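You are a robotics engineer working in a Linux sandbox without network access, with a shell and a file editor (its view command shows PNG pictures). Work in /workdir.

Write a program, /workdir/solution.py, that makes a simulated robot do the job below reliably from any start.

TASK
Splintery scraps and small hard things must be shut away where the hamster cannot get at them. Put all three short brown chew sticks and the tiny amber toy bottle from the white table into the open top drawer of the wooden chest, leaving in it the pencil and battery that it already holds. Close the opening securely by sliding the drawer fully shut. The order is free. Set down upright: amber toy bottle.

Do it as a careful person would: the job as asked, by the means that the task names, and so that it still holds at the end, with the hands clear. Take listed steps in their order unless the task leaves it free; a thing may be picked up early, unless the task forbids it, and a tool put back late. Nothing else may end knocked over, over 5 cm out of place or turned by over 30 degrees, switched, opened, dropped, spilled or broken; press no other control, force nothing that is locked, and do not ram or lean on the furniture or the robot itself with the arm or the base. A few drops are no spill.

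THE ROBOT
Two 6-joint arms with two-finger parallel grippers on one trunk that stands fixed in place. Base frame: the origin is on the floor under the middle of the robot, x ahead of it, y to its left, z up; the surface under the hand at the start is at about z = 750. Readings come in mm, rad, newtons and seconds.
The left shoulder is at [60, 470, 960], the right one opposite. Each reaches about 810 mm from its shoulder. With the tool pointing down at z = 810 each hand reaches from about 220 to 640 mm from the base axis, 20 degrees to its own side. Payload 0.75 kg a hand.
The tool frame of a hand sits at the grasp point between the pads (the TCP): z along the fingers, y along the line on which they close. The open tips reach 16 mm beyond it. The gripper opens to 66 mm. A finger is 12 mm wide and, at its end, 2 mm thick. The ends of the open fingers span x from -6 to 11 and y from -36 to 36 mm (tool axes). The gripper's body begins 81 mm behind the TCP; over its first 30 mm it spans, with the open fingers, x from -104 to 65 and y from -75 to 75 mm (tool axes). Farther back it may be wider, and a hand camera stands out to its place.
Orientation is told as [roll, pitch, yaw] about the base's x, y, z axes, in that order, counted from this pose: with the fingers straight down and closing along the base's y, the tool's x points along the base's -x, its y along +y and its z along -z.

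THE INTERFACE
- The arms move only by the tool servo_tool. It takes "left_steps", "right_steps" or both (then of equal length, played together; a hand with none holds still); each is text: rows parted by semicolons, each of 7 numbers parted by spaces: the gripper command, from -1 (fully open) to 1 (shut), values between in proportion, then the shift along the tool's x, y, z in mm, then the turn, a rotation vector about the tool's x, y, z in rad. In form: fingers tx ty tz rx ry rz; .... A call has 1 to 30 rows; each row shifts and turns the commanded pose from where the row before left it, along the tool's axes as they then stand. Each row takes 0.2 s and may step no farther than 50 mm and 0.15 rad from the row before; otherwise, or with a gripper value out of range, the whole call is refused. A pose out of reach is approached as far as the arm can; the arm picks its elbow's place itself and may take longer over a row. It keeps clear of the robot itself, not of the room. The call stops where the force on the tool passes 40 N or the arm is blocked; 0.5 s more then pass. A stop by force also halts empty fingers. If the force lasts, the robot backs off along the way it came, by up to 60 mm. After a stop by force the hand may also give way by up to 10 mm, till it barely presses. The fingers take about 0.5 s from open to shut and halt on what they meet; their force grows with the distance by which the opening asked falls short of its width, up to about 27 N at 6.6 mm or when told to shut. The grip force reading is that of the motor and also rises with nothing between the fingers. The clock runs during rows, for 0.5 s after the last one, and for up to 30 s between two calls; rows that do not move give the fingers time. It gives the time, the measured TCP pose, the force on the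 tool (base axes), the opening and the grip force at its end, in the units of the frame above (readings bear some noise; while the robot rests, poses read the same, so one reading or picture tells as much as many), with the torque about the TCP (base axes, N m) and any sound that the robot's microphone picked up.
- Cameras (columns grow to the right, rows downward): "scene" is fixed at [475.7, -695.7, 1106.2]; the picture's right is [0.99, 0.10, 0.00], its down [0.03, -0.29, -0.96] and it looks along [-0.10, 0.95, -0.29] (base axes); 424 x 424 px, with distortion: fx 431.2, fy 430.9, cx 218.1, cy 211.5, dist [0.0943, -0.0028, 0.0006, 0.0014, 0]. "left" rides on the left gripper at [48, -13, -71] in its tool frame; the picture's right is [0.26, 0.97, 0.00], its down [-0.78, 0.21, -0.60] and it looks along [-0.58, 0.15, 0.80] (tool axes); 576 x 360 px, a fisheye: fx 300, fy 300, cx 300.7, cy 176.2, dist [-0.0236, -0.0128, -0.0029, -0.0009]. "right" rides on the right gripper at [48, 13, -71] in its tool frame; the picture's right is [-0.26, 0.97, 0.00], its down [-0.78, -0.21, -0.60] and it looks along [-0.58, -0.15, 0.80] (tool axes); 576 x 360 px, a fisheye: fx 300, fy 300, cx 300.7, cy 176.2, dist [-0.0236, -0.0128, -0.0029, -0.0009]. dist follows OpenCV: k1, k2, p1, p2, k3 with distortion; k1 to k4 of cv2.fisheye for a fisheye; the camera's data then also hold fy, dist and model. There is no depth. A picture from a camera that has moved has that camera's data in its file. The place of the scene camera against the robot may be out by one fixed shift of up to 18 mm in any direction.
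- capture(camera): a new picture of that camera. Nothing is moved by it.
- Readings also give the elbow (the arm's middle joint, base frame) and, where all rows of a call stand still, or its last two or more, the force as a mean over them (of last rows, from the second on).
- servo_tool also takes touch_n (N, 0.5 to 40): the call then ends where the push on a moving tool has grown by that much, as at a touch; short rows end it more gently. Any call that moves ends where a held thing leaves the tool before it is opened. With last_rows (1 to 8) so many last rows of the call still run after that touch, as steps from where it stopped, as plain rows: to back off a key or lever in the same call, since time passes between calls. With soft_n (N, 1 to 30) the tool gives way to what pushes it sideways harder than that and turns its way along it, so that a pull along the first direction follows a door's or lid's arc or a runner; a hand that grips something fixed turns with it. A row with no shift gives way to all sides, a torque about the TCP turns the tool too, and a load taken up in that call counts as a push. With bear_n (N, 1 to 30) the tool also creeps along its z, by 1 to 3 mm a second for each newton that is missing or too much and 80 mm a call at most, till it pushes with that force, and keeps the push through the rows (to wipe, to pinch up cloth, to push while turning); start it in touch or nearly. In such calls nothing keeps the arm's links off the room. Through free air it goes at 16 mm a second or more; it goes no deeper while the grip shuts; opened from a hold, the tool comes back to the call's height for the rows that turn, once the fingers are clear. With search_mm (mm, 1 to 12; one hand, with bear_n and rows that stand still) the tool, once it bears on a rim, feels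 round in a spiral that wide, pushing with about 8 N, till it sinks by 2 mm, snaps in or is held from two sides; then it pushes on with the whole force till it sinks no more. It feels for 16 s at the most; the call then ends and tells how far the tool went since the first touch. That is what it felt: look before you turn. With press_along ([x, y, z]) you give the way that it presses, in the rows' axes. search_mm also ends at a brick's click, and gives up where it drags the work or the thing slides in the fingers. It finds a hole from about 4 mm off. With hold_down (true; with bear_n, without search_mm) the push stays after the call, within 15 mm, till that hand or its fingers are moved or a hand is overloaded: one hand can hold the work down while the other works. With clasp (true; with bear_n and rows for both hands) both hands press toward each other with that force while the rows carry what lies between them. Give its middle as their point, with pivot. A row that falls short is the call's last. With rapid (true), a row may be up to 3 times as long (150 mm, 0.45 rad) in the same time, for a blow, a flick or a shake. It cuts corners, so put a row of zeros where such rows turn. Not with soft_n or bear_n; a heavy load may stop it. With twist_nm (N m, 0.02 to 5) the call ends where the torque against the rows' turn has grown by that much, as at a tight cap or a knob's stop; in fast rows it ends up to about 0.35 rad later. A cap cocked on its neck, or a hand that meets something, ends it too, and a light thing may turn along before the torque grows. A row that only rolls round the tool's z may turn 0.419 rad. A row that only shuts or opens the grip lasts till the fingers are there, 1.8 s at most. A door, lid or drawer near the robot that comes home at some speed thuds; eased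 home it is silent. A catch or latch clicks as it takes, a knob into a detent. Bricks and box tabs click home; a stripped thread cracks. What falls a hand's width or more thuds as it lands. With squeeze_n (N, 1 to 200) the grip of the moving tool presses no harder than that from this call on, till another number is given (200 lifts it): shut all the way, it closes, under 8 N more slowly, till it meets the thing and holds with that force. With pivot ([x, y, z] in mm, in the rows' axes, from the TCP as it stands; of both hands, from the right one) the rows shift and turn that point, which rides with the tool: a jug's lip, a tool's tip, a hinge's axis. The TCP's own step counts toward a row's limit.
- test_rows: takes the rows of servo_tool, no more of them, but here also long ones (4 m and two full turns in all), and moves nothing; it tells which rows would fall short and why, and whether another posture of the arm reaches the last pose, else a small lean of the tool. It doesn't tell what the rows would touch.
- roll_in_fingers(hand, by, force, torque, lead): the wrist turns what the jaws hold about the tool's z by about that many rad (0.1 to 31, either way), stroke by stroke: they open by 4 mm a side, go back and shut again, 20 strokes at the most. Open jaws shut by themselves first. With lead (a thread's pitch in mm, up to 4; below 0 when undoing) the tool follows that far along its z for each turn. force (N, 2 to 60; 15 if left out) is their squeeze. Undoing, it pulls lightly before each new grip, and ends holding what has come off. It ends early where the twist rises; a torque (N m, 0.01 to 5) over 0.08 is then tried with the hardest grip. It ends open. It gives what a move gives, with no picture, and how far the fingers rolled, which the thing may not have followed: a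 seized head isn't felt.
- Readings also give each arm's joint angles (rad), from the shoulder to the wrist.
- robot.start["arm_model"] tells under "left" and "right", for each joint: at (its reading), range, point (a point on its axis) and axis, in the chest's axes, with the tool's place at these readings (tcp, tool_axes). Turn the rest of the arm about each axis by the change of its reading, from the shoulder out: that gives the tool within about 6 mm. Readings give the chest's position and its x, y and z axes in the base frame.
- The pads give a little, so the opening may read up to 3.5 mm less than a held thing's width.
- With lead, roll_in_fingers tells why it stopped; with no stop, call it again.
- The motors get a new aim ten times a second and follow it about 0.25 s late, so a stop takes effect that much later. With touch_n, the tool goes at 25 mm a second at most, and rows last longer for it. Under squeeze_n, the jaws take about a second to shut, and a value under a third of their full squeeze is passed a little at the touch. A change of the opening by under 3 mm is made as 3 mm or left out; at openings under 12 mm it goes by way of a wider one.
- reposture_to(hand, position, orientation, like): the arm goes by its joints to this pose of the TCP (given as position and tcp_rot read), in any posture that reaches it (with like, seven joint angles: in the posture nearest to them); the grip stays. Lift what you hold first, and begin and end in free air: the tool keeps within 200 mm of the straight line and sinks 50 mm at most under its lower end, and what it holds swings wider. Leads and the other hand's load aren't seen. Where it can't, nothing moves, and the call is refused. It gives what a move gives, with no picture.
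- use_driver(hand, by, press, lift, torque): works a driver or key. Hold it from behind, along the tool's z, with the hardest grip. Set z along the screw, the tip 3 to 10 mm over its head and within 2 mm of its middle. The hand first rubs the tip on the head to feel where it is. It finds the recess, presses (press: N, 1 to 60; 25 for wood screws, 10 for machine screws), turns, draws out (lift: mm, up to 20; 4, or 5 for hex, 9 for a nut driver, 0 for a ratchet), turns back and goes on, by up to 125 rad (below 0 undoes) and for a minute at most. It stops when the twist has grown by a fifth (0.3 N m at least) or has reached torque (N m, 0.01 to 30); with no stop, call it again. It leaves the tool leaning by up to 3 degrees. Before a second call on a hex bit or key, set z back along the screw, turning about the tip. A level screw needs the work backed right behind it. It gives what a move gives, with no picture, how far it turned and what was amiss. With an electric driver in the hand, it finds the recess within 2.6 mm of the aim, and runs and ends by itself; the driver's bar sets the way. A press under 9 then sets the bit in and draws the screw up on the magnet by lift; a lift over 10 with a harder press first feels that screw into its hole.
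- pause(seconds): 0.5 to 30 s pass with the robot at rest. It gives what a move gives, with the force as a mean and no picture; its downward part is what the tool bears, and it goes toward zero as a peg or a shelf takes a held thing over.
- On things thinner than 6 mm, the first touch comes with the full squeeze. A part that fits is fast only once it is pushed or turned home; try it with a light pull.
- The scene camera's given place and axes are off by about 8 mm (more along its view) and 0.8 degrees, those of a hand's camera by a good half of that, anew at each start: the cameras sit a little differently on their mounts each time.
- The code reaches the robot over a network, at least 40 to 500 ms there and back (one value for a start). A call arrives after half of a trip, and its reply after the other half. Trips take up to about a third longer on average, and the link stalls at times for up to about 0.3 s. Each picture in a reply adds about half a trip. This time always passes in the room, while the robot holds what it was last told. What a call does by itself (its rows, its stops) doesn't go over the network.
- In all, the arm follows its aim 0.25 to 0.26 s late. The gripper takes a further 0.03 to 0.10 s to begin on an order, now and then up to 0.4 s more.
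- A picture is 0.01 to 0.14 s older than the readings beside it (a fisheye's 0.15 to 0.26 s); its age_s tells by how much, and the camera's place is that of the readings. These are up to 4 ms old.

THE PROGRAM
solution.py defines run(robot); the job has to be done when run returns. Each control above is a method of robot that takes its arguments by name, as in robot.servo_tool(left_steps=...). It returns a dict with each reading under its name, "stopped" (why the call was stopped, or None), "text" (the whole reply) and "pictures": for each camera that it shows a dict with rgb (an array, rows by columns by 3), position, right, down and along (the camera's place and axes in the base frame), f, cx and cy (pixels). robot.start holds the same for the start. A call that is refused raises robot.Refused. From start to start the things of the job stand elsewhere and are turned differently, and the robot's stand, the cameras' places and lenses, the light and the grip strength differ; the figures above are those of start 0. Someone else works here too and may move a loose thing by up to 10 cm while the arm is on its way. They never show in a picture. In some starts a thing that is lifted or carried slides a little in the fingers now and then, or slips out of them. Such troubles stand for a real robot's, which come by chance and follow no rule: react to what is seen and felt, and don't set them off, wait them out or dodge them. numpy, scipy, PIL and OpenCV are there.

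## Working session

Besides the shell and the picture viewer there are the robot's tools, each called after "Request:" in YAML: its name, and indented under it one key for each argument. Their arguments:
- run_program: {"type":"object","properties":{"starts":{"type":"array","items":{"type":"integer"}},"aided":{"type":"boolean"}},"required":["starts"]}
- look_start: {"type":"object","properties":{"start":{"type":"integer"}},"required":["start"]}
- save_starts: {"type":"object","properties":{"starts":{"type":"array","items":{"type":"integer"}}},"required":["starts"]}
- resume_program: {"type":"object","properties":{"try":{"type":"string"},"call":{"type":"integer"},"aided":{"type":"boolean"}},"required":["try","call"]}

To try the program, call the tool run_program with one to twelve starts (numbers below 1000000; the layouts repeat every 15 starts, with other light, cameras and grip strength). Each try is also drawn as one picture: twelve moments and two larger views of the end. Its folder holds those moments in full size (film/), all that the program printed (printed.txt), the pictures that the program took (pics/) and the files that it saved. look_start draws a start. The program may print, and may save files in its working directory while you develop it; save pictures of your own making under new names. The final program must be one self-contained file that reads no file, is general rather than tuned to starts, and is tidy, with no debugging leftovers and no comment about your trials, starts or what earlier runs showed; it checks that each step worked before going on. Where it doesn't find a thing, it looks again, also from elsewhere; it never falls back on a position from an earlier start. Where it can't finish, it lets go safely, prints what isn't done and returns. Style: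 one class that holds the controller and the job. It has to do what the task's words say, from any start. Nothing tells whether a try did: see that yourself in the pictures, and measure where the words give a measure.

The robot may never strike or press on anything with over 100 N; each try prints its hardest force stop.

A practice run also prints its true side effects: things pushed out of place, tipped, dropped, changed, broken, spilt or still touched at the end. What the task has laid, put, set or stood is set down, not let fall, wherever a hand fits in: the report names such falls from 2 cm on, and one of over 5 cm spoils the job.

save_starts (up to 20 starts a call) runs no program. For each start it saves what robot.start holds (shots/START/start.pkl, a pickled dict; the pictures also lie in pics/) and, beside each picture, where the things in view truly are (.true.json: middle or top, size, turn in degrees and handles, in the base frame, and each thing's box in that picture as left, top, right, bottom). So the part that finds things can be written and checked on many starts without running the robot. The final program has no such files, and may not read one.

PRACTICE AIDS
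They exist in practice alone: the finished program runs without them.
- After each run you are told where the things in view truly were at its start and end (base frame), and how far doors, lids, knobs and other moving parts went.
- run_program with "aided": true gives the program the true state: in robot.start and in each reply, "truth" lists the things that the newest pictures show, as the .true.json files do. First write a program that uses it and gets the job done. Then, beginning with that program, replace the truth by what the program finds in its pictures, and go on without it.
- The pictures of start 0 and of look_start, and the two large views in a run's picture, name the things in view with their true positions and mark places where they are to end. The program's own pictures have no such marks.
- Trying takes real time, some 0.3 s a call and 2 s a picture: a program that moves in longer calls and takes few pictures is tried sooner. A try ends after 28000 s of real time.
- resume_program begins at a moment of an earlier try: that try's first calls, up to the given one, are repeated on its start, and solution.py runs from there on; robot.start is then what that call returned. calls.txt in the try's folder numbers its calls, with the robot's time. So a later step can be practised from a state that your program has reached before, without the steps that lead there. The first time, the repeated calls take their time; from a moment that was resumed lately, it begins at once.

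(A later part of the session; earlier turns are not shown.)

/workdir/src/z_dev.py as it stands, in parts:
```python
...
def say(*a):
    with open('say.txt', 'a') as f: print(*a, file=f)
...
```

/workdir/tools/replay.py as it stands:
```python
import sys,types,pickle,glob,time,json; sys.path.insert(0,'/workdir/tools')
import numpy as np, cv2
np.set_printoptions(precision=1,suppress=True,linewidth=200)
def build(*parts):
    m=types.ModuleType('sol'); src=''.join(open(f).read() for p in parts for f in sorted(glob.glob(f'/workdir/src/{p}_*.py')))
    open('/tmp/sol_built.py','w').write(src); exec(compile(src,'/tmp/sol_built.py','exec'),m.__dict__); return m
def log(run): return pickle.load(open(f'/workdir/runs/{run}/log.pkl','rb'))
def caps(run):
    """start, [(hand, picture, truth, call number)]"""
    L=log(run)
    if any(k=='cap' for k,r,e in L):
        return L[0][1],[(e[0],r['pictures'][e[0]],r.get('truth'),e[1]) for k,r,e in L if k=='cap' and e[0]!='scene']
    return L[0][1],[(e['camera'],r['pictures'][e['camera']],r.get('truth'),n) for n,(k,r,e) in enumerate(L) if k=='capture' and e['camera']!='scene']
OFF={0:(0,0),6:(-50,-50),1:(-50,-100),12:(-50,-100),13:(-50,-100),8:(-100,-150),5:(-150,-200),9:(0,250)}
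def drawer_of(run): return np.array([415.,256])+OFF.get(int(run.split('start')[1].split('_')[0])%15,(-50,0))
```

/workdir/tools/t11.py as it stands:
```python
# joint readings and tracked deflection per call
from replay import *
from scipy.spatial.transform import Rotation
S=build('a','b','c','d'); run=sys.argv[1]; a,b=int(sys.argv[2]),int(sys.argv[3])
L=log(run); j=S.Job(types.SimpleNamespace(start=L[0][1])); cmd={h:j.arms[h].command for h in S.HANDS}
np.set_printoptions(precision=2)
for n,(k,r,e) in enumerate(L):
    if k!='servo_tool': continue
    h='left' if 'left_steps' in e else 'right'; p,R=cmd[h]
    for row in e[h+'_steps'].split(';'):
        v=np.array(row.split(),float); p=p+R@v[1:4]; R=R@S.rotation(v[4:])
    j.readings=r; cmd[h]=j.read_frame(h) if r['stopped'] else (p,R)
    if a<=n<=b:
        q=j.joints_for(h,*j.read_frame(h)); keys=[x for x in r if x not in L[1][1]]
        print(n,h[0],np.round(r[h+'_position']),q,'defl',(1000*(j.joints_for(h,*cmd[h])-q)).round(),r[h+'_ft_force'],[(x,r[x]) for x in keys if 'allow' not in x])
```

Request:
run_program:
  starts: [23,20,22,16,21,19]
  aided: true

```text
start 23: the program ran to its end; ended at 451 s after 285 calls; force stops 0; side effects: none; picture: runs/015_start23/film.png
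truly, at the start (base frame, mm): chew stick middle [446.0, -236.0, 755.0], turned -91.0 degrees; top right craft chest drawer inside top [523.0, 106.0, 790.0], turned -90.0 degrees; chew stick middle [342.0, -301.0, 755.0], turned -58.0 degrees; chew stick middle [621.0, -196.0, 755.0], turned -44.0 degrees; amber toy bottle middle [439.0, -309.0, 766.0], turned 80.0 degrees; top right craft chest drawer middle [469.0, 106.0, 805.0], slid to 340.0 (shut 0.0, open 343.0); pencil middle [494.0, 109.0, 794.0], turned -73.0 degrees; feed bowl middle [510.0, -410.0, 767.0], turned -90.0 degrees; teaspoon middle [530.0, -320.0, 757.0], turned 5.0 degrees; aa battery middle [595.0, 94.0, 797.0], turned -70.0 degrees; bamboo feeding tongs middle [521.0, -490.0, 754.0], turned -90.0 degrees; tongs arm middle [522.0, -479.0, 754.0], turned to -0.0 degrees (shut 0.0, open 8.0); kitchen scale tare button middle [624.0, -405.0, 769.0], slid to -0.0 (shut 0.0, open 2.0); apple piece middle [473.0, -553.0, 767.0], turned 72.0 degrees
truly, at the end (base frame, mm): chew stick middle [798.0, 68.0, 796.0], turned -105.0 degrees; chew stick middle [756.0, 89.0, 796.0], turned -74.0 degrees; chew stick middle [719.0, 83.0, 796.0], turned 90.0 degrees; amber toy bottle middle [756.0, 19.0, 807.0], turned 141.0 degrees; top right craft chest drawer middle [809.0, 106.0, 805.0], slid to 0.0 (shut 0.0, open 343.0); apple piece middle [473.0, -553.0, 767.0], turned 72.0 degrees; pumpkin seed middle [470.0, -588.0, 763.0], turned -54.0 degrees; bamboo feeding tongs middle [521.0, -490.0, 754.0], turned -90.0 degrees; feed bowl middle [510.0, -410.0, 767.0], turned -90.0 degrees; tongs arm middle [522.0, -479.0, 754.0], turned to -0.0 degrees (shut 0.0, open 8.0); carrot cube middle [477.0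, -632.0, 767.0], turned 73.0 degrees; apple piece middle [508.0, -612.0, 767.0], turned -84.0 degrees; wooden board middle [515.0, -620.0, 756.0], turned -88.0 degrees; carrot cube middle [556.0, -586.0, 768.0], turned -55.0 degrees; food pellet middle [516.0, -657.0, 768.0], turned -34.0 degrees; food pellet middle [554.0, -627.0, 768.0], turned 71.0 degrees
truly, parts that move: top right craft chest drawer slides from 0 (shut) to 343 (open) mm: 340 at the start, -0 to 341.3 on the way, 0 at the end; tongs arm turns from 0 (shut) to 8 (open) degrees: -0 at the start, -0 to -0 on the way, -0 at the end; kitchen scale tare button slides from 0 (shut) to 2 (open) mm: -0 at the start, -0 to -0 on the way, -0 at the end; second right craft chest drawer slides from 0 (shut) to 343 (open) mm: 0 at the start, 0 to 0 on the way, 0 at the end; third right craft chest drawer slides from 0 (shut) to 343 (open) mm: 0 at the start, 0 to 0 on the way, 0 at the end; top left craft chest drawer slides from 0 (shut) to 343 (open) mm: 0 at the start, 0 to 0 on the way, 0 at the end; second left craft chest drawer slides from 0 (shut) to 343 (open) mm: 0 at the start, 0 to 0 on the way, 0 at the end
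Done: everything is in the drawer, and it is shut.

start 20: the program ran to its end; ended at 507 s after 301 calls; force stops 1, the hardest at 47 N; side effects: none; picture: runs/015_start20/film.png
truly, at the start (base frame, mm): chew stick middle [266.0, -300.0, 755.0], turned 78.0 degrees; top right craft chest drawer inside top [473.0, 56.0, 790.0], turned -90.0 degrees; chew stick middle [377.0, -275.0, 755.0], turned -121.0 degrees; chew stick middle [595.0, -282.0, 755.0], turned 175.0 degrees; amber toy bottle middle [336.0, -389.0, 766.0], turned 80.0 degrees; top right craft chest drawer middle [419.0, 56.0, 805.0], slid to 340.0 (shut 0.0, open 343.0); pencil middle [444.0, 59.0, 794.0], turned -73.0 degrees; feed bowl middle [460.0, -460.0, 767.0], turned -90.0 degrees; teaspoon middle [480.0, -370.0, 757.0], turned 5.0 degrees; aa battery middle [545.0, 44.0, 797.0], turned -70.0 degrees; kitchen scale tare button middle [574.0, -455.0, 769.0], slid to -0.0 (shut 0.0, open 2.0); tongs arm middle [472.0, -529.0, 754.0], turned to -0.0 degrees (shut 0.0, open 8.0); bamboo feeding tongs middle [471.0, -540.0, 754.0], turned -90.0 degrees; apple piece middle [423.0, -603.0, 767.0], turned 72.0 degrees; pumpkin seed middle [507.0, -592.0, 763.0], turned -6.0 degrees; pumpkin seed middle [473.0, -610.0, 763.0], turned -7.0 degrees
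truly, at the end (base frame, mm): chew stick middle [717.0, 42.0, 796.0], turned -1.0 degrees; chew stick middle [693.0, -21.0, 796.0], turned 149.0 degrees; chew stick middle [712.0, 114.0, 796.0], turned -76.0 degrees; amber toy bottle middle [735.0, -11.0, 807.0], turned 138.0 degrees; top right craft chest drawer middle [759.0, 56.0, 805.0], slid to -0.0 (shut 0.0, open 343.0); feed bowl middle [460.0, -460.0, 767.0], turned -90.0 degrees; apple piece middle [423.0, -603.0, 767.0], turned 72.0 degrees; bamboo feeding tongs middle [471.0, -540.0, 754.0], turned -90.0 degrees; tongs arm middle [472.0, -529.0, 754.0], turned to -0.0 degrees (shut 0.0, open 8.0); pumpkin seed middle [473.0, -610.0, 763.0], turned -7.0 degrees; teaspoon middle [480.0, -370.0, 757.0], turned 5.0 degrees; carrot cube middle [427.0, -682.0, 767.0], turned 73.0 degrees; apple piece middle [458.0, -662.0, 767.0], turned -84.0 degrees; carrot cube middle [506.0, -636.0, 768.0], turned -55.0 degrees; wooden board middle [465.0, -670.0, 756.0], turned -88.0 degrees; kitchen scale tare button middle [574.0, -455.0, 769.0], slid to -0.0 (shut 0.0, open 2.0)
truly, parts that move: top right craft chest drawer slides from 0 (shut) to 343 (open) mm: 340 at the start, -0 to 340 on the way, -0 at the end; kitchen scale tare button slides from 0 (shut) to 2 (open) mm: -0 at the start, -0 to -0 on the way, -0 at the end; tongs arm turns from 0 (shut) to 8 (open) degrees: -0 at the start, -0 to -0 on the way, -0 at the end; second right craft chest drawer slides from 0 (shut) to 343 (open) mm: 0 at the start, 0 to 0 on the way, 0 at the end; top left craft chest drawer slides from 0 (shut) to 343 (open) mm: 0 at the start, 0 to 0 on the way, 0 at the end; third right craft chest drawer slides from 0 (shut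) to 343 (open) mm: 0 at the start, 0 to 0 on the way, 0 at the end
Setback: stopped in row 1 (right hand): the force on the tool passed its limit at 47 N (the readings are from after the stop); the commanded pose is now the measured one
Done: everything is in the drawer, and it is shut.

start 22: the program ran to its end; ended at 560 s after 417 calls; force stops 1, the hardest at 50 N; side effects: none; picture: runs/015_start22/film.png
truly, at the start (base frame, mm): chew stick middle [444.0, -116.0, 755.0], turned -168.0 degrees; top right craft chest drawer inside top [573.0, 256.0, 790.0], turned -90.0 degrees; chew stick middle [600.0, -68.0, 755.0], turned -44.0 degrees; chew stick middle [492.0, -70.0, 755.0], turned -170.0 degrees; amber toy bottle middle [321.0, -55.0, 766.0], turned 84.0 degrees; top right craft chest drawer middle [519.0, 256.0, 805.0], slid to 340.0 (shut 0.0, open 343.0); pencil middle [544.0, 259.0, 794.0], turned -73.0 degrees; feed bowl middle [560.0, -260.0, 767.0], turned -90.0 degrees; aa battery middle [645.0, 244.0, 797.0], turned -70.0 degrees; teaspoon middle [580.0, -170.0, 757.0], turned 5.0 degrees; bamboo feeding tongs middle [571.0, -340.0, 754.0], turned -90.0 degrees; tongs arm middle [572.0, -329.0, 754.0], turned to -0.0 degrees (shut 0.0, open 8.0)
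truly, at the end (base frame, mm): chew stick middle [845.0, 210.0, 796.0], turned -46.0 degrees; chew stick middle [922.0, 331.0, 796.0], turned 104.0 degrees; chew stick middle [801.0, 192.0, 796.0], turned 134.0 degrees; amber toy bottle middle [832.0, 292.0, 807.0], turned 144.0 degrees; top right craft chest drawer middle [859.0, 256.0, 805.0], slid to 0.0 (shut 0.0, open 343.0); carrot cube middle [527.0, -482.0, 767.0], turned 73.0 degrees; pumpkin seed middle [520.0, -438.0, 763.0], turned -54.0 degrees; food pellet middle [525.0, -530.0, 768.0], turned -87.0 degrees; apple piece middle [523.0, -403.0, 767.0], turned 72.0 degrees; apple piece middle [558.0, -462.0, 767.0], turned -84.0 degrees; broccoli floret middle [558.0, -539.0, 768.0], turned -59.0 degrees; food pellet middle [566.0, -507.0, 768.0], turned -34.0 degrees; wooden board middle [565.0, -470.0, 756.0], turned -88.0 degrees; carrot mini sushi middle [535.0, -654.0, 765.0], turned -56.0 degrees; bamboo feeding tongs middle [571.0, -340.0, 754.0], turned -90.0 degrees; food pellet middle [604.0, -477.0, 768.0], turned 71.0 degrees
truly, parts that move: top right craft chest drawer slides from 0 (shut) to 343 (open) mm: 340 at the start, -0 to 340 on the way, 0 at the end; tongs arm turns from 0 (shut) to 8 (open) degrees: -0 at the start, -0 to -0 on the way, -0 at the end; kitchen scale tare button slides from 0 (shut) to 2 (open) mm: -0 at the start, -0 to -0 on the way, -0 at the end; second right craft chest drawer slides from 0 (shut) to 343 (open) mm: 0 at the start, 0 to 0 on the way, 0 at the end; third right craft chest drawer slides from 0 (shut) to 343 (open) mm: 0 at the start, 0 to 0 on the way, 0 at the end; top left craft chest drawer slides from 0 (shut) to 343 (open) mm: 0 at the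 start, 0 to 0 on the way, 0 at the end; second left craft chest drawer slides from 0 (shut) to 343 (open) mm: 0 at the start, 0 to 0 on the way, 0 at the end
Done: everything is in the drawer, and it is shut.

start 16: the program ran to its end; ended at 623 s after 423 calls; force stops 1, the hardest at 48 N; side effects: none; picture: runs/015_start16/film.png
truly, at the start (base frame, mm): chew stick middle [360.0, -130.0, 755.0], turned 0.0 degrees; top right craft chest drawer inside top [573.0, 156.0, 790.0], turned -90.0 degrees; chew stick middle [343.0, -178.0, 755.0], turned 148.0 degrees; chew stick middle [518.0, -209.0, 755.0], turned -143.0 degrees; amber toy bottle middle [516.0, -147.0, 766.0], turned -144.0 degrees; top right craft chest drawer middle [519.0, 156.0, 805.0], slid to 340.0 (shut 0.0, open 343.0); pencil middle [544.0, 159.0, 794.0], turned -73.0 degrees; aa battery middle [645.0, 144.0, 797.0], turned -70.0 degrees; teaspoon middle [580.0, -270.0, 757.0], turned 5.0 degrees; feed bowl middle [560.0, -360.0, 767.0], turned -90.0 degrees
truly, at the end (base frame, mm): chew stick middle [812.0, 160.0, 796.0], turned 61.0 degrees; chew stick middle [932.0, 161.0, 796.0], turned 91.0 degrees; chew stick middle [850.0, 98.0, 796.0], turned -90.0 degrees; amber toy bottle middle [809.0, 76.0, 807.0], turned 135.0 degrees; top right craft chest drawer middle [859.0, 156.0, 805.0], slid to 0.0 (shut 0.0, open 343.0); apple piece middle [523.0, -503.0, 767.0], turned 72.0 degrees; carrot cube middle [527.0, -582.0, 767.0], turned 73.0 degrees; bamboo feeding tongs middle [571.0, -440.0, 754.0], turned -90.0 degrees; apple piece middle [558.0, -562.0, 767.0], turned -84.0 degrees; food pellet middle [525.0, -630.0, 768.0], turned -87.0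 degrees; feed bowl middle [560.0, -360.0, 767.0], turned -90.0 degrees; tongs arm middle [572.0, -429.0, 754.0], turned to -0.0 degrees (shut 0.0, open 8.0); wooden board middle [565.0, -570.0, 756.0], turned -88.0 degrees; food pellet middle [566.0, -607.0, 768.0], turned -34.0 degrees; broccoli floret middle [558.0, -639.0, 768.0], turned -59.0 degrees; carrot cube middle [606.0, -536.0, 768.0], turned -55.0 degrees
truly, parts that move: top right craft chest drawer slides from 0 (shut) to 343 (open) mm: 340 at the start, -0 to 340 on the way, 0 at the end; tongs arm turns from 0 (shut) to 8 (open) degrees: -0 at the start, -0 to -0 on the way, -0 at the end; kitchen scale tare button slides from 0 (shut) to 2 (open) mm: -0 at the start, -0 to -0 on the way, -0 at the end; second right craft chest drawer slides from 0 (shut) to 343 (open) mm: 0 at the start, 0 to 0 on the way, 0 at the end; third right craft chest drawer slides from 0 (shut) to 343 (open) mm: 0 at the start, 0 to 0 on the way, 0 at the end; top left craft chest drawer slides from 0 (shut) to 343 (open) mm: 0 at the start, 0 to 0 on the way, 0 at the end; desk lamp switch slides from 0 (shut) to 2 (open) mm: -0 at the start, -0 to -0 on the way, -0 at the end; second left craft chest drawer slides from 0 (shut) to 343 (open) mm: 0 at the start, 0 to 0 on the way, 0 at the end
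Done: everything is in the drawer, and it is shut.

start 21: the program ran to its end; ended at 672 s after 466 calls; force stops 1, the hardest at 48 N; side effects: none; picture: runs/015_start21/film.png
truly, at the start (base frame, mm): chew stick middle [281.0, -181.0, 755.0], turned 177.0 degrees; top right craft chest drawer inside top [573.0, 206.0, 790.0], turned -90.0 degrees; chew stick middle [456.0, -157.0, 755.0], turned 161.0 degrees; chew stick middle [550.0, -113.0, 755.0], turned -68.0 degrees; amber toy bottle middle [476.0, -227.0, 766.0], turned 1.0 degrees; top right craft chest drawer middle [519.0, 206.0, 805.0], slid to 340.0 (shut 0.0, open 343.0); teaspoon middle [580.0, -220.0, 757.0], turned 5.0 degrees; feed bowl middle [560.0, -310.0, 767.0], turned -90.0 degrees; pencil middle [544.0, 209.0, 794.0], turned -73.0 degrees; bamboo feeding tongs middle [571.0, -390.0, 754.0], turned -90.0 degrees; tongs arm middle [572.0, -379.0, 754.0], turned to -0.0 degrees (shut 0.0, open 8.0); kitchen scale tare button middle [674.0, -305.0, 769.0], slid to -0.0 (shut 0.0, open 2.0)
truly, at the end (base frame, mm): chew stick middle [806.0, 252.0, 796.0], turned -151.0 degrees; chew stick middle [862.0, 115.0, 796.0], turned -15.0 degrees; chew stick middle [942.0, 250.0, 796.0], turned -16.0 degrees; amber toy bottle middle [818.0, 164.0, 807.0], turned -4.0 degrees; top right craft chest drawer middle [859.0, 206.0, 805.0], slid to 0.0 (shut 0.0, open 343.0); apple piece middle [523.0, -453.0, 767.0], turned 72.0 degrees; carrot cube middle [527.0, -532.0, 767.0], turned 73.0 degrees; food pellet middle [525.0, -580.0, 768.0], turned -87.0 degrees; apple piece middle [558.0, -512.0, 767.0], turned -84.0 degrees; bamboo feeding tongs middle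 [571.0, -390.0, 754.0], turned -90.0 degrees; food pellet middle [566.0, -557.0, 768.0], turned -34.0 degrees; wooden board middle [565.0, -520.0, 756.0], turned -88.0 degrees; broccoli floret middle [558.0, -589.0, 768.0], turned -59.0 degrees; tongs arm middle [572.0, -379.0, 754.0], turned to -0.0 degrees (shut 0.0, open 8.0); carrot cube middle [606.0, -486.0, 768.0], turned -55.0 degrees; food pellet middle [604.0, -526.0, 768.0], turned 71.0 degrees
truly, parts that move: top right craft chest drawer slides from 0 (shut) to 343 (open) mm: 340 at the start, -0 to 340 on the way, 0 at the end; tongs arm turns from 0 (shut) to 8 (open) degrees: -0 at the start, -0 to -0 on the way, -0 at the end; kitchen scale tare button slides from 0 (shut) to 2 (open) mm: -0 at the start, -0 to -0 on the way, -0 at the end; second right craft chest drawer slides from 0 (shut) to 343 (open) mm: 0 at the start, 0 to 0 on the way, 0 at the end; third right craft chest drawer slides from 0 (shut) to 343 (open) mm: 0 at the start, 0 to 0 on the way, 0 at the end; desk lamp switch slides from 0 (shut) to 2 (open) mm: -0 at the start, -0 to -0 on the way, -0 at the end; top left craft chest drawer slides from 0 (shut) to 343 (open) mm: 0 at the start, 0 to 0 on the way, 0 at the end; second left craft chest drawer slides from 0 (shut) to 343 (open) mm: 0 at the start, 0 to 0 on the way, 0 at the end
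Done: everything is in the drawer, and it is shut.

start 19: the program ran to its end; ended at 553 s after 395 calls; force stops 2, the hardest at 41 N; side effects: none; picture: runs/015_start19/film.png
truly, at the start (base frame, mm): chew stick middle [362.0, -126.0, 755.0], turned 148.0 degrees; top right craft chest drawer inside top [573.0, 256.0, 790.0], turned -90.0 degrees; chew stick middle [346.0, -29.0, 755.0], turned 163.0 degrees; chew stick middle [451.0, -95.0, 755.0], turned -115.0 degrees; amber toy bottle middle [523.0, -87.0, 766.0], turned 46.0 degrees; top right craft chest drawer middle [519.0, 256.0, 805.0], slid to 340.0 (shut 0.0, open 343.0); pencil middle [544.0, 259.0, 794.0], turned -73.0 degrees; aa battery middle [645.0, 244.0, 797.0], turned -70.0 degrees; feed bowl middle [560.0, -260.0, 767.0], turned -90.0 degrees; teaspoon middle [580.0, -170.0, 757.0], turned 5.0 degrees; bamboo feeding tongs middle [571.0, -340.0, 754.0], turned -90.0 degrees; tongs arm middle [572.0, -329.0, 754.0], turned to -0.0 degrees (shut 0.0, open 8.0); apple piece middle [523.0, -403.0, 767.0], turned 72.0 degrees
truly, at the end (base frame, mm): chew stick middle [802.0, 156.0, 796.0], turned 30.0 degrees; chew stick middle [804.0, 296.0, 796.0], turned -31.0 degrees; chew stick middle [921.0, 338.0, 796.0], turned 120.0 degrees; amber toy bottle middle [831.0, 212.0, 807.0], turned 179.0 degrees; top right craft chest drawer middle [859.0, 256.0, 805.0], slid to 0.0 (shut 0.0, open 343.0); pencil middle [884.0, 259.0, 794.0], turned -73.0 degrees; second right craft chest drawer middle [858.0, 256.0, 681.0], slid to 0.0 (shut 0.0, open 343.0); desk lamp middle [901.0, 360.0, 1128.0], turned -65.0 degrees; top left craft chest drawer middle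 [859.0, 644.0, 805.0], slid to 0.0 (shut 0.0, open 343.0); aa battery middle [980.0, 242.0, 797.0], turned -70.0 degrees; cardboard offcut middle [900.0, 630.0, 902.0], turned -94.0 degrees; cardboard offcut middle [900.0, 630.0, 906.0], turned -87.0 degrees; cardboard offcut middle [900.0, 630.0, 910.0], turned -80.0 degrees; carrot cube middle [527.0, -482.0, 767.0], turned 73.0 degrees; apple piece middle [523.0, -403.0, 767.0], turned 72.0 degrees; food pellet middle [525.0, -530.0, 768.0], turned -87.0 degrees
truly, parts that move: top right craft chest drawer slides from 0 (shut) to 343 (open) mm: 340 at the start, -0 to 340.6 on the way, 0 at the end; tongs arm turns from 0 (shut) to 8 (open) degrees: -0 at the start, -0 to -0 on the way, -0 at the end; kitchen scale tare button slides from 0 (shut) to 2 (open) mm: -0 at the start, -0 to -0 on the way, -0 at the end; second right craft chest drawer slides from 0 (shut) to 343 (open) mm: 0 at the start, 0 to 0 on the way, 0 at the end; desk lamp switch slides from 0 (shut) to 2 (open) mm: -0 at the start, -0 to -0 on the way, -0 at the end; third right craft chest drawer slides from 0 (shut) to 343 (open) mm: 0 at the start, 0 to 0 on the way, 0 at the end; top left craft chest drawer slides from 0 (shut) to 343 (open) mm: 0 at the start, 0 to 0 on the way, 0 at the end; second left craft chest drawer slides from 0 (shut) to 343 (open) mm: 0 at the start, 0 to 0 on the way, 0 at the end
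Done: everything is in the drawer, and it is shut.
```

```bash
cd /workdir; cat > tools/sm.sh <<'E'
#!/bin/bash
# compact summary of runs: sm.sh 015
for d in /workdir/runs/$1_*; do echo "== $(basename $d) $(grep -E '^errors' $d/say.txt | cut -c7-) | $(grep -E '^drawer' $d/say.txt | tail -1) x$(grep -cE '^drawer' $d/say.txt) looks $(grep -c ' look ' $d/say.txt)"
echo "   touch: $(grep ' touch ' $d/say.txt | awk '{printf "%s%s ", substr($4,1,1), $5}') grips: $(grep -E 'fingers \w+ 0 ' $d/say.txt | awk '{printf "%s ", $6}')"
grep -E -B1 '!!' $d/say.txt | grep -v '^--' | cut -c1-135 | grep -v -B1 -E "None \[\('heard', 'click'\)\]" | grep -v '^--' | awk '/!!.*click/{next} /push/{last=$0; next} {if(last!="" && $0~/!!/)print last; last=""; print}'; grep -E '^SETBACK|Traceback' $d/say.txt | grep -v 'stopped in row' | cut -c1-120; grep stroke $d/say.txt | tail -1; done
E
chmod +x tools/sm.sh; tools/sm.sh 015
```

```text
== 015_start16  [ 0.8  0.2 -0.3 -2.  -1.2 -0.5] [ 0.1  0.4  0.2 -0.8 -2.3  0.1] [True, True] | drawer [372. 156.] -0.5 345.0 0.52 x4 looks 35
   touch: r2.2 r4.9 l1.9 l4.4 r1.5 r1.6 l1.9 l2.8 l1.6 l4.2 r0.8 r1.9 l0.9 l2.9  grips: 11.6 11.0 10.0 10.2 10.2 10.2 10.0 0.0 
   . #419 t615 push 0.3 F [-24.8, 3.9, 13.8] [-0.0]
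   !! 420 stopped in row 1 (left hand): the force on the tool passed its limit at 48 N (the readings are from after the stop); the comm
#420 t616 stroke [54. 40.] True left 7.5 [-0.0] F [-5.9, 2.6, -0.9]
== 015_start19  [-0.7  0.2 -0.2  2.9  1.1 -0.5] [ 1.2  0.3 -0.2 -3.3 -0.  -4. ] [True, False] | drawer [362. 256.] 0.0 345.0 0.48 x3 looks 33
   touch: r3.5 r6.7 l1.5 l2.8 l2.7 l1.1 l2.3 l1.4 r2.3 r2.2 l1.6 l0.2  grips: 11.4 9.6 10.2 10.2 10.2 10.2 0.0 
#393 t550 stroke [47.2 40. ] True left 5.4 [-0.0] F [-26.9, 2.4, 17.2]
   !! 394 stopped in row 1 (left hand): the force on the tool passed its limit at 41 N (the readings are from after the stop); the comm
SETBACK stopped in row 1 (left hand): the force on the tool passed its limit at 41 N (the readings are from after the stop); the comman
   !! 395 stopped in row 6 (left hand): the force on the tool passed its limit at 40 N (the readings are from after the stop); the comm
#393 t550 stroke [47.2 40. ] True left 5.4 [-0.0] F [-26.9, 2.4, 17.2]
== 015_start20  [ 0.1  0.2  0.3  1.6 -0.5  0.2] [ 0.   0.5 -0.1 -0.7 -2.2  2. ] [True, True] | drawer [270.  58.] 0.0 345.0 0.48 x3 looks 27
   touch: r1.9 r5.0 r1.1 r3.9 r2.3 r1.7 r5.2 r2.9  grips: 11.4 10.1 10.2 10.2 0.0 
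   . #101 t183 r [ 274. -300.  767.] err [ 0.5 -0.1  2.4] [ 0.1 -0.2 -0.2] F [-2.2, -6.0, 19.1]
   !! 102 stopped in row 1 (right hand): the force on the tool passed its limit at 47 N (the readings are from after the stop); the com
#298 t499 stroke [52.8 40. ] True left 9.5 [-0.0] F [-27.2, 11.4, 12.2]
== 015_start21  [-0.1 -0.  -0.   2.2  0.8  0.6] [ 2.   0.3 -0.  -4.5 -1.2 -0.4] [True, True] | drawer [366. 208.] 1.0 341.0 0.51 x3 looks 34
   touch: r3.6 r4.4 l2.3 l3.0 r3.1 r3.9 l1.7 l-0.1 r3.1 r3.3 l1.3 l0.7 r1.9 r2.4 l1.5 l0.3  grips: 9.8 10.8 10.1 10.1 10.1 10.1 10.1 10.1 0.0 
   . #462 t664 push 0.5 F [-20.8, 0.4, 13.8] [-0.0]
   !! 463 stopped in row 1 (left hand): the force on the tool passed its limit at 48 N (the readings are from after the stop); the comm
#463 t665 stroke [51. 40.] True left 2.9 [-0.0] F [-4.3, -1.0, 0.9]
== 015_start22  [ 0.9  0.3  0.   0.   1.4 -0.9] [-0.8  0.3  0.1  3.2 -1.7  1.7] [True, True] | drawer [364. 260.] 0.5 345.0 0.55 x4 looks 34
   touch: l3.0 l5.0 r1.1 r0.9 l3.2 l2.9 r0.4 r0.2 l2.2 l2.3 r2.2 r1.2 l1.7 l2.2  grips: 10.4 10.3 10.3 10.3 10.3 10.3 10.3 0.0 
   . #413 t553 push 0.6 F [-23.9, 0.2, 16.5] [-0.0]
   !! 414 stopped in row 1 (left hand): the force on the tool passed its limit at 50 N (the readings are from after the stop); the comm
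#414 t554 stroke [52. 40.] True left 7.1 [-0.0] F [-6.3, 0.2, 2.5]
== 015_start23  [-0.1  0.4 -0.2 -0.9 -0.6 -0.1] [-1.4  0.4  0.1  1.2  1.5  0.7] [True, False] | drawer [318. 102.] 0.0 345.0 0.56 x3 looks 25
   touch: r3.6 r4.7 r3.5 r2.9 r3.0 r2.4 r4.0 r8.8  grips: 10.5 10.2 10.2 10.2 0.0 
#282 t443 stroke [54.1 40. ] True left 6.6 [-0.0] F [-32.0, 6.0, 17.1]
```

```bash
cd /workdir; tail -18 runs/015_start16/say.txt | cut -c1-120; echo; sed -n '/#9[4-9] /,/#104 /p' runs/015_start20/say.txt | cut -c1-130 | head -14; python3 tools/t11.py 015_start20 94 103 | cut -c1-120; echo; tail -12 runs/015_start19/say.txt | cut -c1-140;  python3 tools/t11.py 015_start19 390 396 | cut -c1-120
```

```text
   . #410 t606 l [661. 273. 819.] err [ 0.6 -0.3  7.5] [-0.  -1.1  0.2] F [-24.1, 10.9, 1.5]
   . #411 t607 push 16.1 F [-27.7, 11.2, 4.4] [25.3]
   . #412 t608 push 11.3 F [-17.3, 5.9, 8.2] [14.4]
   . #413 t609 push 3.0 F [-11.2, 1.9, 7.9] [11.4]
   . #414 t610 push 1.8 F [-30.9, 12.2, 8.3] [9.9]
   . #415 t611 push 2.3 F [-26.7, 9.7, 8.5] [7.4]
   . #416 t612 push 2.3 F [-27.7, 8.8, 9.5] [5.0]
   . #417 t613 push 3.1 F [-19.8, 5.6, 7.5] [2.1]
   !! 418 None [('heard', 'click')]
   . #418 t614 push 2.3 F [-13.0, 0.9, 9.8] [-0.0]
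   . #419 t615 push 0.3 F [-24.8, 3.9, 13.8] [-0.0]
   !! 420 stopped in row 1 (left hand): the force on the tool passed its limit at 48 N (the readings are from after the 
SETBACK stopped in row 1 (left hand): the force on the tool passed its limit at 48 N (the readings are from after the st
#420 t616 stroke [54. 40.] True left 7.5 [-0.0] F [-5.9, 2.6, -0.9]
   . #421 t618 l [639. 268. 822.] err [ 1.2  1.2 -5.2] [0.1 0.2 0.1] F [18.9, -9.6, -8.5]
   . #422 t619 l [641. 269. 836.] err [-2.   0.9 -1.5] [ 0.7  0.4 -0.1] F [-3.3, 2.8, -7.4]
   . #423 t623 l [ 300.  470. 1030.] err [0.2 1.7 4.9] [-0.2 -1.9  0. ] F [10.8, -1.3, 4.2]
#423 t623 end bd[476.6  77.7] sd[480.  161.3] sd[599.8 162.4] sd[518.3  99.1]

   . #94 t174 r [ 276. -299.  858.] err [ 3.3 -0.1  3.4] [ 0.1 -0.8  0.8] F [11.7, 6.3, -3.5]
   . #95 t175 r [ 276. -299.  828.] err [1.7 0.8 1.4] [ 0.2 -0.  -0. ] F [3.4, 0.8, 6.9]
   . #96 t177 r [ 276. -299.  792.] err [-0.9 -0.9 -0.7] [-0.1  0.1 -0.3] F [4.0, 1.2, 6.7]
   . #97 t178 r [ 275. -300.  778.] err [-0.2 -0.  -0.6] [-0.2  0.1  0.2] F [3.0, 1.0, 5.7]
   . #98 t179 r [ 275. -300.  775.] err [-0.4 -0.1 -0.3] [-0.1  0.1 -0.2] F [1.4, -1.3, 6.0]
   . #99 t180 r [ 275. -300.  772.] err [-0.2  0.2  0.1] [ 0.1 -0.1  0.3] F [2.9, 1.0, 6.3]
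   . #100 t182 r [ 275. -300.  770.] err [-0.8 -0.3  0.1] [0.  0.1 0.2] F [-1.2, -0.9, 8.8]
   . #101 t183 r [ 274. -300.  767.] err [ 0.5 -0.1  2.4] [ 0.1 -0.2 -0.2] F [-2.2, -6.0, 19.1]
   !! 102 stopped in row 1 (right hand): the force on the tool passed its limit at 47 N (the readings are from after the stop); th
SETBACK stopped in row 1 (right hand): the force on the tool passed its limit at 47 N (the readings are from after the stop); the 
   . #104 t188 r [ 274. -300.  830.] err [-1.8  0.2 -2.3] [ 0.   0.2 -0.1] F [-3.1, 0.8, -11.8]
94 r [ 271. -300.  860.] [ 0.44  1.48  2.29  0.53  0.68 -1.49] defl [-4. 13.  9. 14. -0. -6.] [11.7, 6.3, -3.5] []
95 r [ 269. -299.  828.] [ 0.45  1.37  2.32  0.64  0.56 -1.61] defl [  3. -16.  15.  13.  -6.  -6.] [3.4, 0.8, 6.9] []
96 r [ 267. -299.  791.] [ 0.45  1.23  2.35  0.86  0.44 -1.85] defl [  4. -16.  10.   8.  -2.  -5.] [4.0, 1.2, 6.7] []
97 r [ 267. -299.  777.] [ 0.45  1.17  2.36  0.97  0.4  -1.97] defl [  3. -13.  12.  17.  -3. -13.] [3.0, 1.0, 5.7] []
98 r [ 267. -299.  774.] [ 0.45  1.16  2.36  0.99  0.39 -1.98] defl [  1. -13.  12.  22.  -1. -24.] [1.4, -1.3, 6.0] []
99 r [ 266. -298.  772.] [ 0.45  1.15  2.36  1.02  0.39 -2.02] defl [  1. -13.  11.  16.  -2. -13.] [2.9, 1.0, 6.3] []
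100 r [ 266. -299.  770.] [ 0.45  1.14  2.36  1.04  0.39 -2.04] defl [  2. -14.  10.  19.  -6. -13.] [-1.2, -0.9, 8.8] [
101 r [ 266. -299.  770.] [ 0.45  1.14  2.36  1.05  0.38 -2.06] defl [  4. -24.   8.  29.  -9. -26.] [-2.2, -6.0, 19.1] 
102 r [ 266. -298.  770.] [ 0.45  1.14  2.37  1.1   0.38 -2.1 ] defl [0. 0. 0. 0. 0. 0.] [-2.0, -1.5, 4.9] [('text', "ti
103 r [ 266. -298.  770.] [ 0.45  1.14  2.36  1.09  0.38 -2.1 ] defl [ 0.  0.  1.  4. -2. -3.] [-1.8, -1.4, 4.1] [('left

   . #389 t547 push 2.3 F [-12.0, 3.9, 8.2] [4.6]
   . #390 t548 push 3.1 F [-11.0, 2.0, 7.0] [1.7]
   !! 391 None [('heard', 'click')]
   . #391 t549 push 1.9 F [-12.2, 1.4, 9.4] [-0.0]
   . #392 t550 push 0.3 F [-18.8, 2.3, 12.0] [-0.0]
   . #393 t550 push 0.6 F [-26.9, 2.4, 17.2] [-0.0]
#393 t550 stroke [47.2 40. ] True left 5.4 [-0.0] F [-26.9, 2.4, 17.2]
   !! 394 stopped in row 1 (left hand): the force on the tool passed its limit at 41 N (the readings are from after the stop); the commanded
SETBACK stopped in row 1 (left hand): the force on the tool passed its limit at 41 N (the readings are from after the stop); the commanded p
   !! 395 stopped in row 6 (left hand): the force on the tool passed its limit at 40 N (the readings are from after the stop); the commanded
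SETBACK stopped in row 6 (left hand): the force on the tool passed its limit at 40 N (the readings are from after the stop); the commanded p
#395 t553 end bd[487.8 216.7] sd[460.1 300.7] sd[460.2 160. ] sd[577.5 343.4]
390 l [689. 377. 822.] [-0.24  0.57  1.11  0.73  0.47 -0.86] defl [ -0. -16. -20.  15.  -2.  -1.] [-11.0, 2.0, 7.0] []
391 l [691. 377. 822.] [-0.24  0.57  1.11  0.77  0.46 -0.9 ] defl [ -0. -17. -21.  21.  -4.   3.] [-12.2, 1.4, 9.4] [('h
392 l [691. 377. 821.] [-0.25  0.56  1.11  0.8   0.47 -0.94] defl [  2. -20. -25.  31. -14.   1.] [-18.8, 2.3, 12.0] []
393 l [691. 377. 820.] [-0.25  0.56  1.12  0.84  0.47 -0.99] defl [  4. -23. -28.  35. -21.   2.] [-26.9, 2.4, 17.2] []
394 l [690. 377. 820.] [-0.25  0.56  1.11  0.84  0.48 -0.98] defl [0. 0. 0. 0. 0. 0.] [-5.2, 0.5, 1.1] [('text', "time: 
395 l [685. 377. 874.] [-0.25  0.64  1.03  0.57  0.67 -0.65] defl [0. 0. 0. 0. 0. 0.] [2.6, -1.1, 1.4] [('text', "time: 
```

```bash
cd /workdir; grep -v '^   \.' runs/015_start23/say.txt | tail -22 | head -12 | cut -c1-150; n=$(grep ' touch ' runs/015_start23/say.txt | tail -1 | sed 's/#\([0-9]*\).*/\1/'); python3 tools/t11.py 015_start23 $((n-14)) $((n+1)) | cut -c1-120; grep -E 'touch|fingers|plan' runs/015_start19/say.txt | head -10 | cut -c1-150
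```

```text
#167 t262 touch right 2.4 err [0.7 1.1 2.4] F [2.1, 2.2, 6.3]
#174 t271 look right [426. -48. 946.] sd2[ 4.7 -7.2] sd3[ 4.3 -7.3] bd4[ 4.1 -6.6] / 4
plan stick table [ 623.6 -204.9] right>drawer pitch 25 skew 7 roll 5 cost 51.5 [380.  80.] -90.0
#179 t282 look right [ 530. -173.  906.] st3[ 1.  -9.4] / 4
plan stick table [ 622.  -205.4] right>drawer pitch 25 skew 7 roll 5 cost 47.4 [380.  80.] -90.0
#190 t299 touch right 4.0 err [-0.3 -2.   4. ] F [-7.5, -4.2, 8.8]
#191 t302 fingers right 0 10.2 14.7
#208 t326 touch right 8.8 err [3.2 0.8 8.3] F [-10.4, -13.9, 5.3]
#215 t335 look right [351. -43. 983.] sd2[ 3.8 -5.6] sd3[ 4.5 -6.4] bd5[ 3.9 -6. ] / 4
#219 t346 look left [ 333.  188. 1036.] sd3[ 1.1 -4.2] sd4[ 1.9 -4.8] sd4[ 2.6 -5. ] / 4
#222 t350 look left [ 345.  104. 1040.] sd4[ 0.8 -3.1] sd5[ 1.4 -3.9] sd5[ 1.9 -4. ] bd6[ 0.7 -3.4] / 4
#224 t357 fingers left 0 0.0 22.7
194 r [372.  90. 916.] [ 1.    0.52  0.56  0.23  1.15 -0.66] defl [-1. 37.  1.  8. -8. -2.] [18.9, 28.5, 0.2] []
195 r [376.  90. 876.] [ 0.99  0.5   0.67  0.26  1.01 -0.71] defl [ -2.  -6.   7.   3. -12.  -1.] [1.1, 4.2, 5.5] []
196 r [373.  87. 837.] [ 0.99  0.46  0.73  0.27  0.94 -0.73] defl [  3. -14.  -5.   6.  -7.  -3.] [2.1, 3.0, 5.5] []
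197 r [373.  88. 823.] [ 0.99  0.44  0.73  0.27  0.91 -0.74] defl [  1. -12.   1.   9. -10.  -7.] [1.0, 1.5, 5.5] []
198 r [373.  88. 821.] [ 0.99  0.44  0.74  0.27  0.9  -0.74] defl [  2. -14.   0.   8.  -8.  -7.] [-1.8, -4.8, 6.7] []
199 r [374.  88. 819.] [ 0.99  0.43  0.74  0.27  0.89 -0.75] defl [  3. -14.  -0.   5.  -5.  -1.] [3.7, 3.2, 6.5] []
200 r [375.  87. 817.] [ 0.99  0.43  0.74  0.27  0.88 -0.75] defl [  4. -17.  -4.   7.  -2.   2.] [5.3, 5.3, 6.4] []
201 r [375.  86. 814.] [ 0.99  0.43  0.75  0.27  0.88 -0.76] defl [  5. -17.  -6.   6.  -2.   4.] [0.5, -3.3, 5.4] []
202 r [376.  86. 812.] [ 0.99  0.43  0.75  0.27  0.88 -0.75] defl [  5. -18.  -4.   8.  -4.   1.] [2.4, 0.0, 7.4] []
203 r [376.  86. 812.] [ 0.99  0.43  0.75  0.27  0.88 -0.76] defl [  5. -22.  -4.   6.  -8.   1.] [-9.9, -17.7, 10.7] []
204 r [376.  87. 812.] [ 0.99  0.43  0.75  0.28  0.88 -0.76] defl [  6. -25.  -3.   4. -14.   0.] [-10.4, -18.6, 10.5] [
205 r [376.  88. 812.] [ 0.99  0.42  0.74  0.28  0.88 -0.76] defl [  6. -25.   3.  -1. -18.   2.] [-10.0, -19.6, 11.4] [
206 r [376.  90. 813.] [ 0.99  0.42  0.74  0.28  0.87 -0.76] defl [  5. -28.   2.  -4. -14.  -0.] [4.1, -0.7, 18.0] []
207 r [376.  90. 813.] [ 0.99  0.42  0.74  0.28  0.87 -0.76] defl [  5. -31.   4.  -2. -18.  -4.] [-8.5, -15.3, 15.7] []
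208 r [376.  89. 812.] [ 0.99  0.42  0.73  0.28  0.88 -0.75] defl [  5. -11.   3.  -4.  -8.  -2.] [-10.4, -13.9, 5.3] []
209 r [387.  85. 814.] [ 0.98  0.42  0.73  0.27  0.87 -0.76] defl [ 20. -12.   5.   3.   2.   1.] [0.8, -7.5, 6.1] [('le
plan bottle table [523.7 -88.1] right>table pitch 10 skew -70 roll 0 cost 4.3 [280. -60.] 90.0
plan bottle table [523.2 -87.8] right>table pitch 10 skew -70 roll 0 cost 4.3 [280. -60.] 90.0
#63 t108 touch right 3.5 err [-0.7  3.2  3.5] F [8.7, 6.5, 6.5]
#77 t121 fingers right 0 11.4 14.3
#93 t138 touch right 6.7 err [0.8 3.4 6.6] F [0.6, 2.2, 3.8]
plan bottle table [279.9 -52.4] left>drawer pitch 5 skew -19 roll 0 cost 1.0 [480. 220.] 330.0
plan bottle table [279.7 -50.9] left>drawer pitch 5 skew 80 roll 0 cost 1.0 [480. 220.] 150.0
plan bottle table [279.1 -49.3] left>drawer pitch 5 skew 80 roll 0 cost 1.0 [480. 220.] 150.0
#134 t204 touch left 1.5 err [0.9 0.9 1.5] F [1.7, -1.9, 10.4]
#149 t218 fingers left 0 9.6 20.7
```

```bash
cd /workdir; ls runs/015_start19; grep -v '^   \.' runs/015_start19/say.txt | sed -n '/^#93 /,/^#190/p' | head -16 | cut -c1-150; sed -n '/^#134 t204 touch/,/^#149/p' runs/015_start19/say.txt | cut -c1-110;  grep -v '^   \.' runs/015_start19/say.txt | grep -E 'look right' | head -12 | cut -c1-150
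```

```text
calls.txt
film
film.png
log.pkl
pics
printed.txt
say.txt
solution.py
#93 t138 touch right 6.7 err [0.8 3.4 6.6] F [0.6, 2.2, 3.8]
#101 t146 look right [ 283. -128.  908.] st11[-0.2 -1.9] st12[ 0.5 -1.6] bt2[-1.1 -2.4] / 4
plan bottle table [279.9 -52.4] left>drawer pitch 5 skew -19 roll 0 cost 1.0 [480. 220.] 330.0
#106 t159 look left [290.  31. 903.] st3[-1.7  0.2] st13[ 0.5 -0.9] / 4
#109 t162 look left [267.  25. 936.] st12[-0.5 -1.3] / 4
#112 t167 look left [330.  30. 959.] st4[-1.5  0.7] st13[-0.9 -0.6] st14[ 0.1 -0. ] / 4
#116 t177 look right [ 343. -209.  997.] st14[-0.7 -0.5] st15[-0.  0.] bt1[-1.3 -0.9] / 4
plan bottle table [279.7 -50.9] left>drawer pitch 5 skew 80 roll 0 cost 1.0 [480. 220.] 150.0
#121 t189 look left [292.  32. 907.] st5[-1.7  1. ] st16[-0.1  0.6] bt2[-1.9  0.7] / 4
plan bottle table [279.1 -49.3] left>drawer pitch 5 skew 80 roll 0 cost 1.0 [480. 220.] 150.0
#134 t204 touch left 1.5 err [0.9 0.9 1.5] F [1.7, -1.9, 10.4]
#149 t218 fingers left 0 9.6 20.7
#165 t237 touch left 2.8 err [0.1 0.9 2.9] F [-3.4, 1.0, 10.4]
#172 t244 look left [426. 227. 953.] bd2[-1.8  3.8] / 4
plan stick table [344.1 -27.8] left>drawer pitch -15 skew 0 roll -5 cost 2.5 [460. 300.] 330.0
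#177 t256 look left [374. -39. 905.] st6[-2.1  1.9] st15[-1.5  1. ] / 4
#134 t204 touch left 1.5 err [0.9 0.9 1.5] F [1.7, -1.9, 10.4]
   . #135 t204 l [279. -51. 774.] err [-0.1  0.  -5.9] [ 0.1 -0.   0. ] F [5.7, -13.2, 4.8]
   . #136 t205 l [279. -51. 770.] err [-0.1  0.1 -1.9] [-0.  0. -0.] F [6.0, -13.0, 1.9]
   . #137 t206 l [279. -51. 770.] err [-0.1 -0.  -2. ] [-0. -0. -0.] F [5.1, -14.5, 0.0]
   . #138 t207 l [279. -51. 770.] err [-0.1  0.1 -2. ] [-0.  0. -0.] F [6.8, -14.5, -0.6]
   . #139 t208 l [278. -51. 770.] err [-0.2  0.3 -2. ] [ 0.1  0.1 -0. ] F [7.4, -16.7, -1.9]
   . #140 t209 l [278. -51. 770.] err [-0.1 -0.  -1.9] [-0. -0.  0.] F [11.0, -24.7, -2.8]
   . #141 t210 l [278. -51. 771.] err [-1.   2.2 -2. ] [ 0.7  0.3 -0.1] F [4.9, -12.1, -2.2]
   . #142 t210 l [277. -49. 771.] err [-0.2  0.4 -2. ] [ 0.1  0.  -0. ] F [11.4, -25.7, -2.9]
   . #143 t211 l [277. -48. 771.] err [-0.4  0.6 -1.8] [ 0.   0.1 -0.1] F [9.6, -25.3, -5.1]
   . #144 t212 l [277. -48. 771.] err [-0.7  1.5 -2.1] [ 0.4  0.3 -0.1] F [5.5, -13.3, -5.5]
   . #145 t213 l [276. -46. 771.] err [-0.3  0.9 -1.8] [0.2 0.1 0.1] F [9.3, -19.5, -5.9]
   . #146 t214 l [276. -45. 771.] err [-0.2  0.7 -1.8] [ 0.2  0.  -0. ] F [11.3, -25.4, -7.8]
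   . #147 t215 l [275. -44. 771.] err [-0.4  0.6 -2.3] [0.2 0.2 0. ] F [9.6, -21.5, -7.8]
   . #148 t216 l [275. -44. 771.] err [-0.2  0.4 -0.7] [ 0. -0.  0.] F [10.7, -23.5, -8.6]
#149 t218 fingers left 0 9.6 20.7
#26 t43 look right [ 328. -190.  999.] st3[  9.9 -17.8] st5[ 11.4 -17.5] bt1[ 14.2 -17.4] / 4
#29 t47 look right [ 227. -173.  998.] st2[ 8.4 -9.8] st4[ 8.3 -9.9] / 4
#32 t52 look right [ 285.  -79. 1001.] st3[ 5.5 -9.9] st5[  4.9 -10.1] st6[  5.8 -11.5] bt2[  6.6 -12.7] / 4
#35 t56 look right [ 315. -146.  958.] st4[ 5.3 -9.3] st6[ 4.4 -9.5] st7[  5.3 -10.8] / 4
#38 t60 look right [ 359. -202.  997.] st5[ 5.1 -8.7] st7[ 4.  -9.1] st8[  4.9 -10.4] bt3[  5.2 -11.5] / 4
#52 t95 look right [ 442. -125.  908.] bt2[ 0.2 -0.8] / 4
#101 t146 look right [ 283. -128.  908.] st11[-0.2 -1.9] st12[ 0.5 -1.6] bt2[-1.1 -2.4] / 4
#116 t177 look right [ 343. -209.  997.] st14[-0.7 -0.5] st15[-0.  0.] bt1[-1.3 -0.9] / 4
#256 t368 look right [ 398. -139.  903.] st17[-1.3  1.1] / 4
#290 t406 look right [229. -41. 913.] st2[-2.8 -0.3] / 4
```

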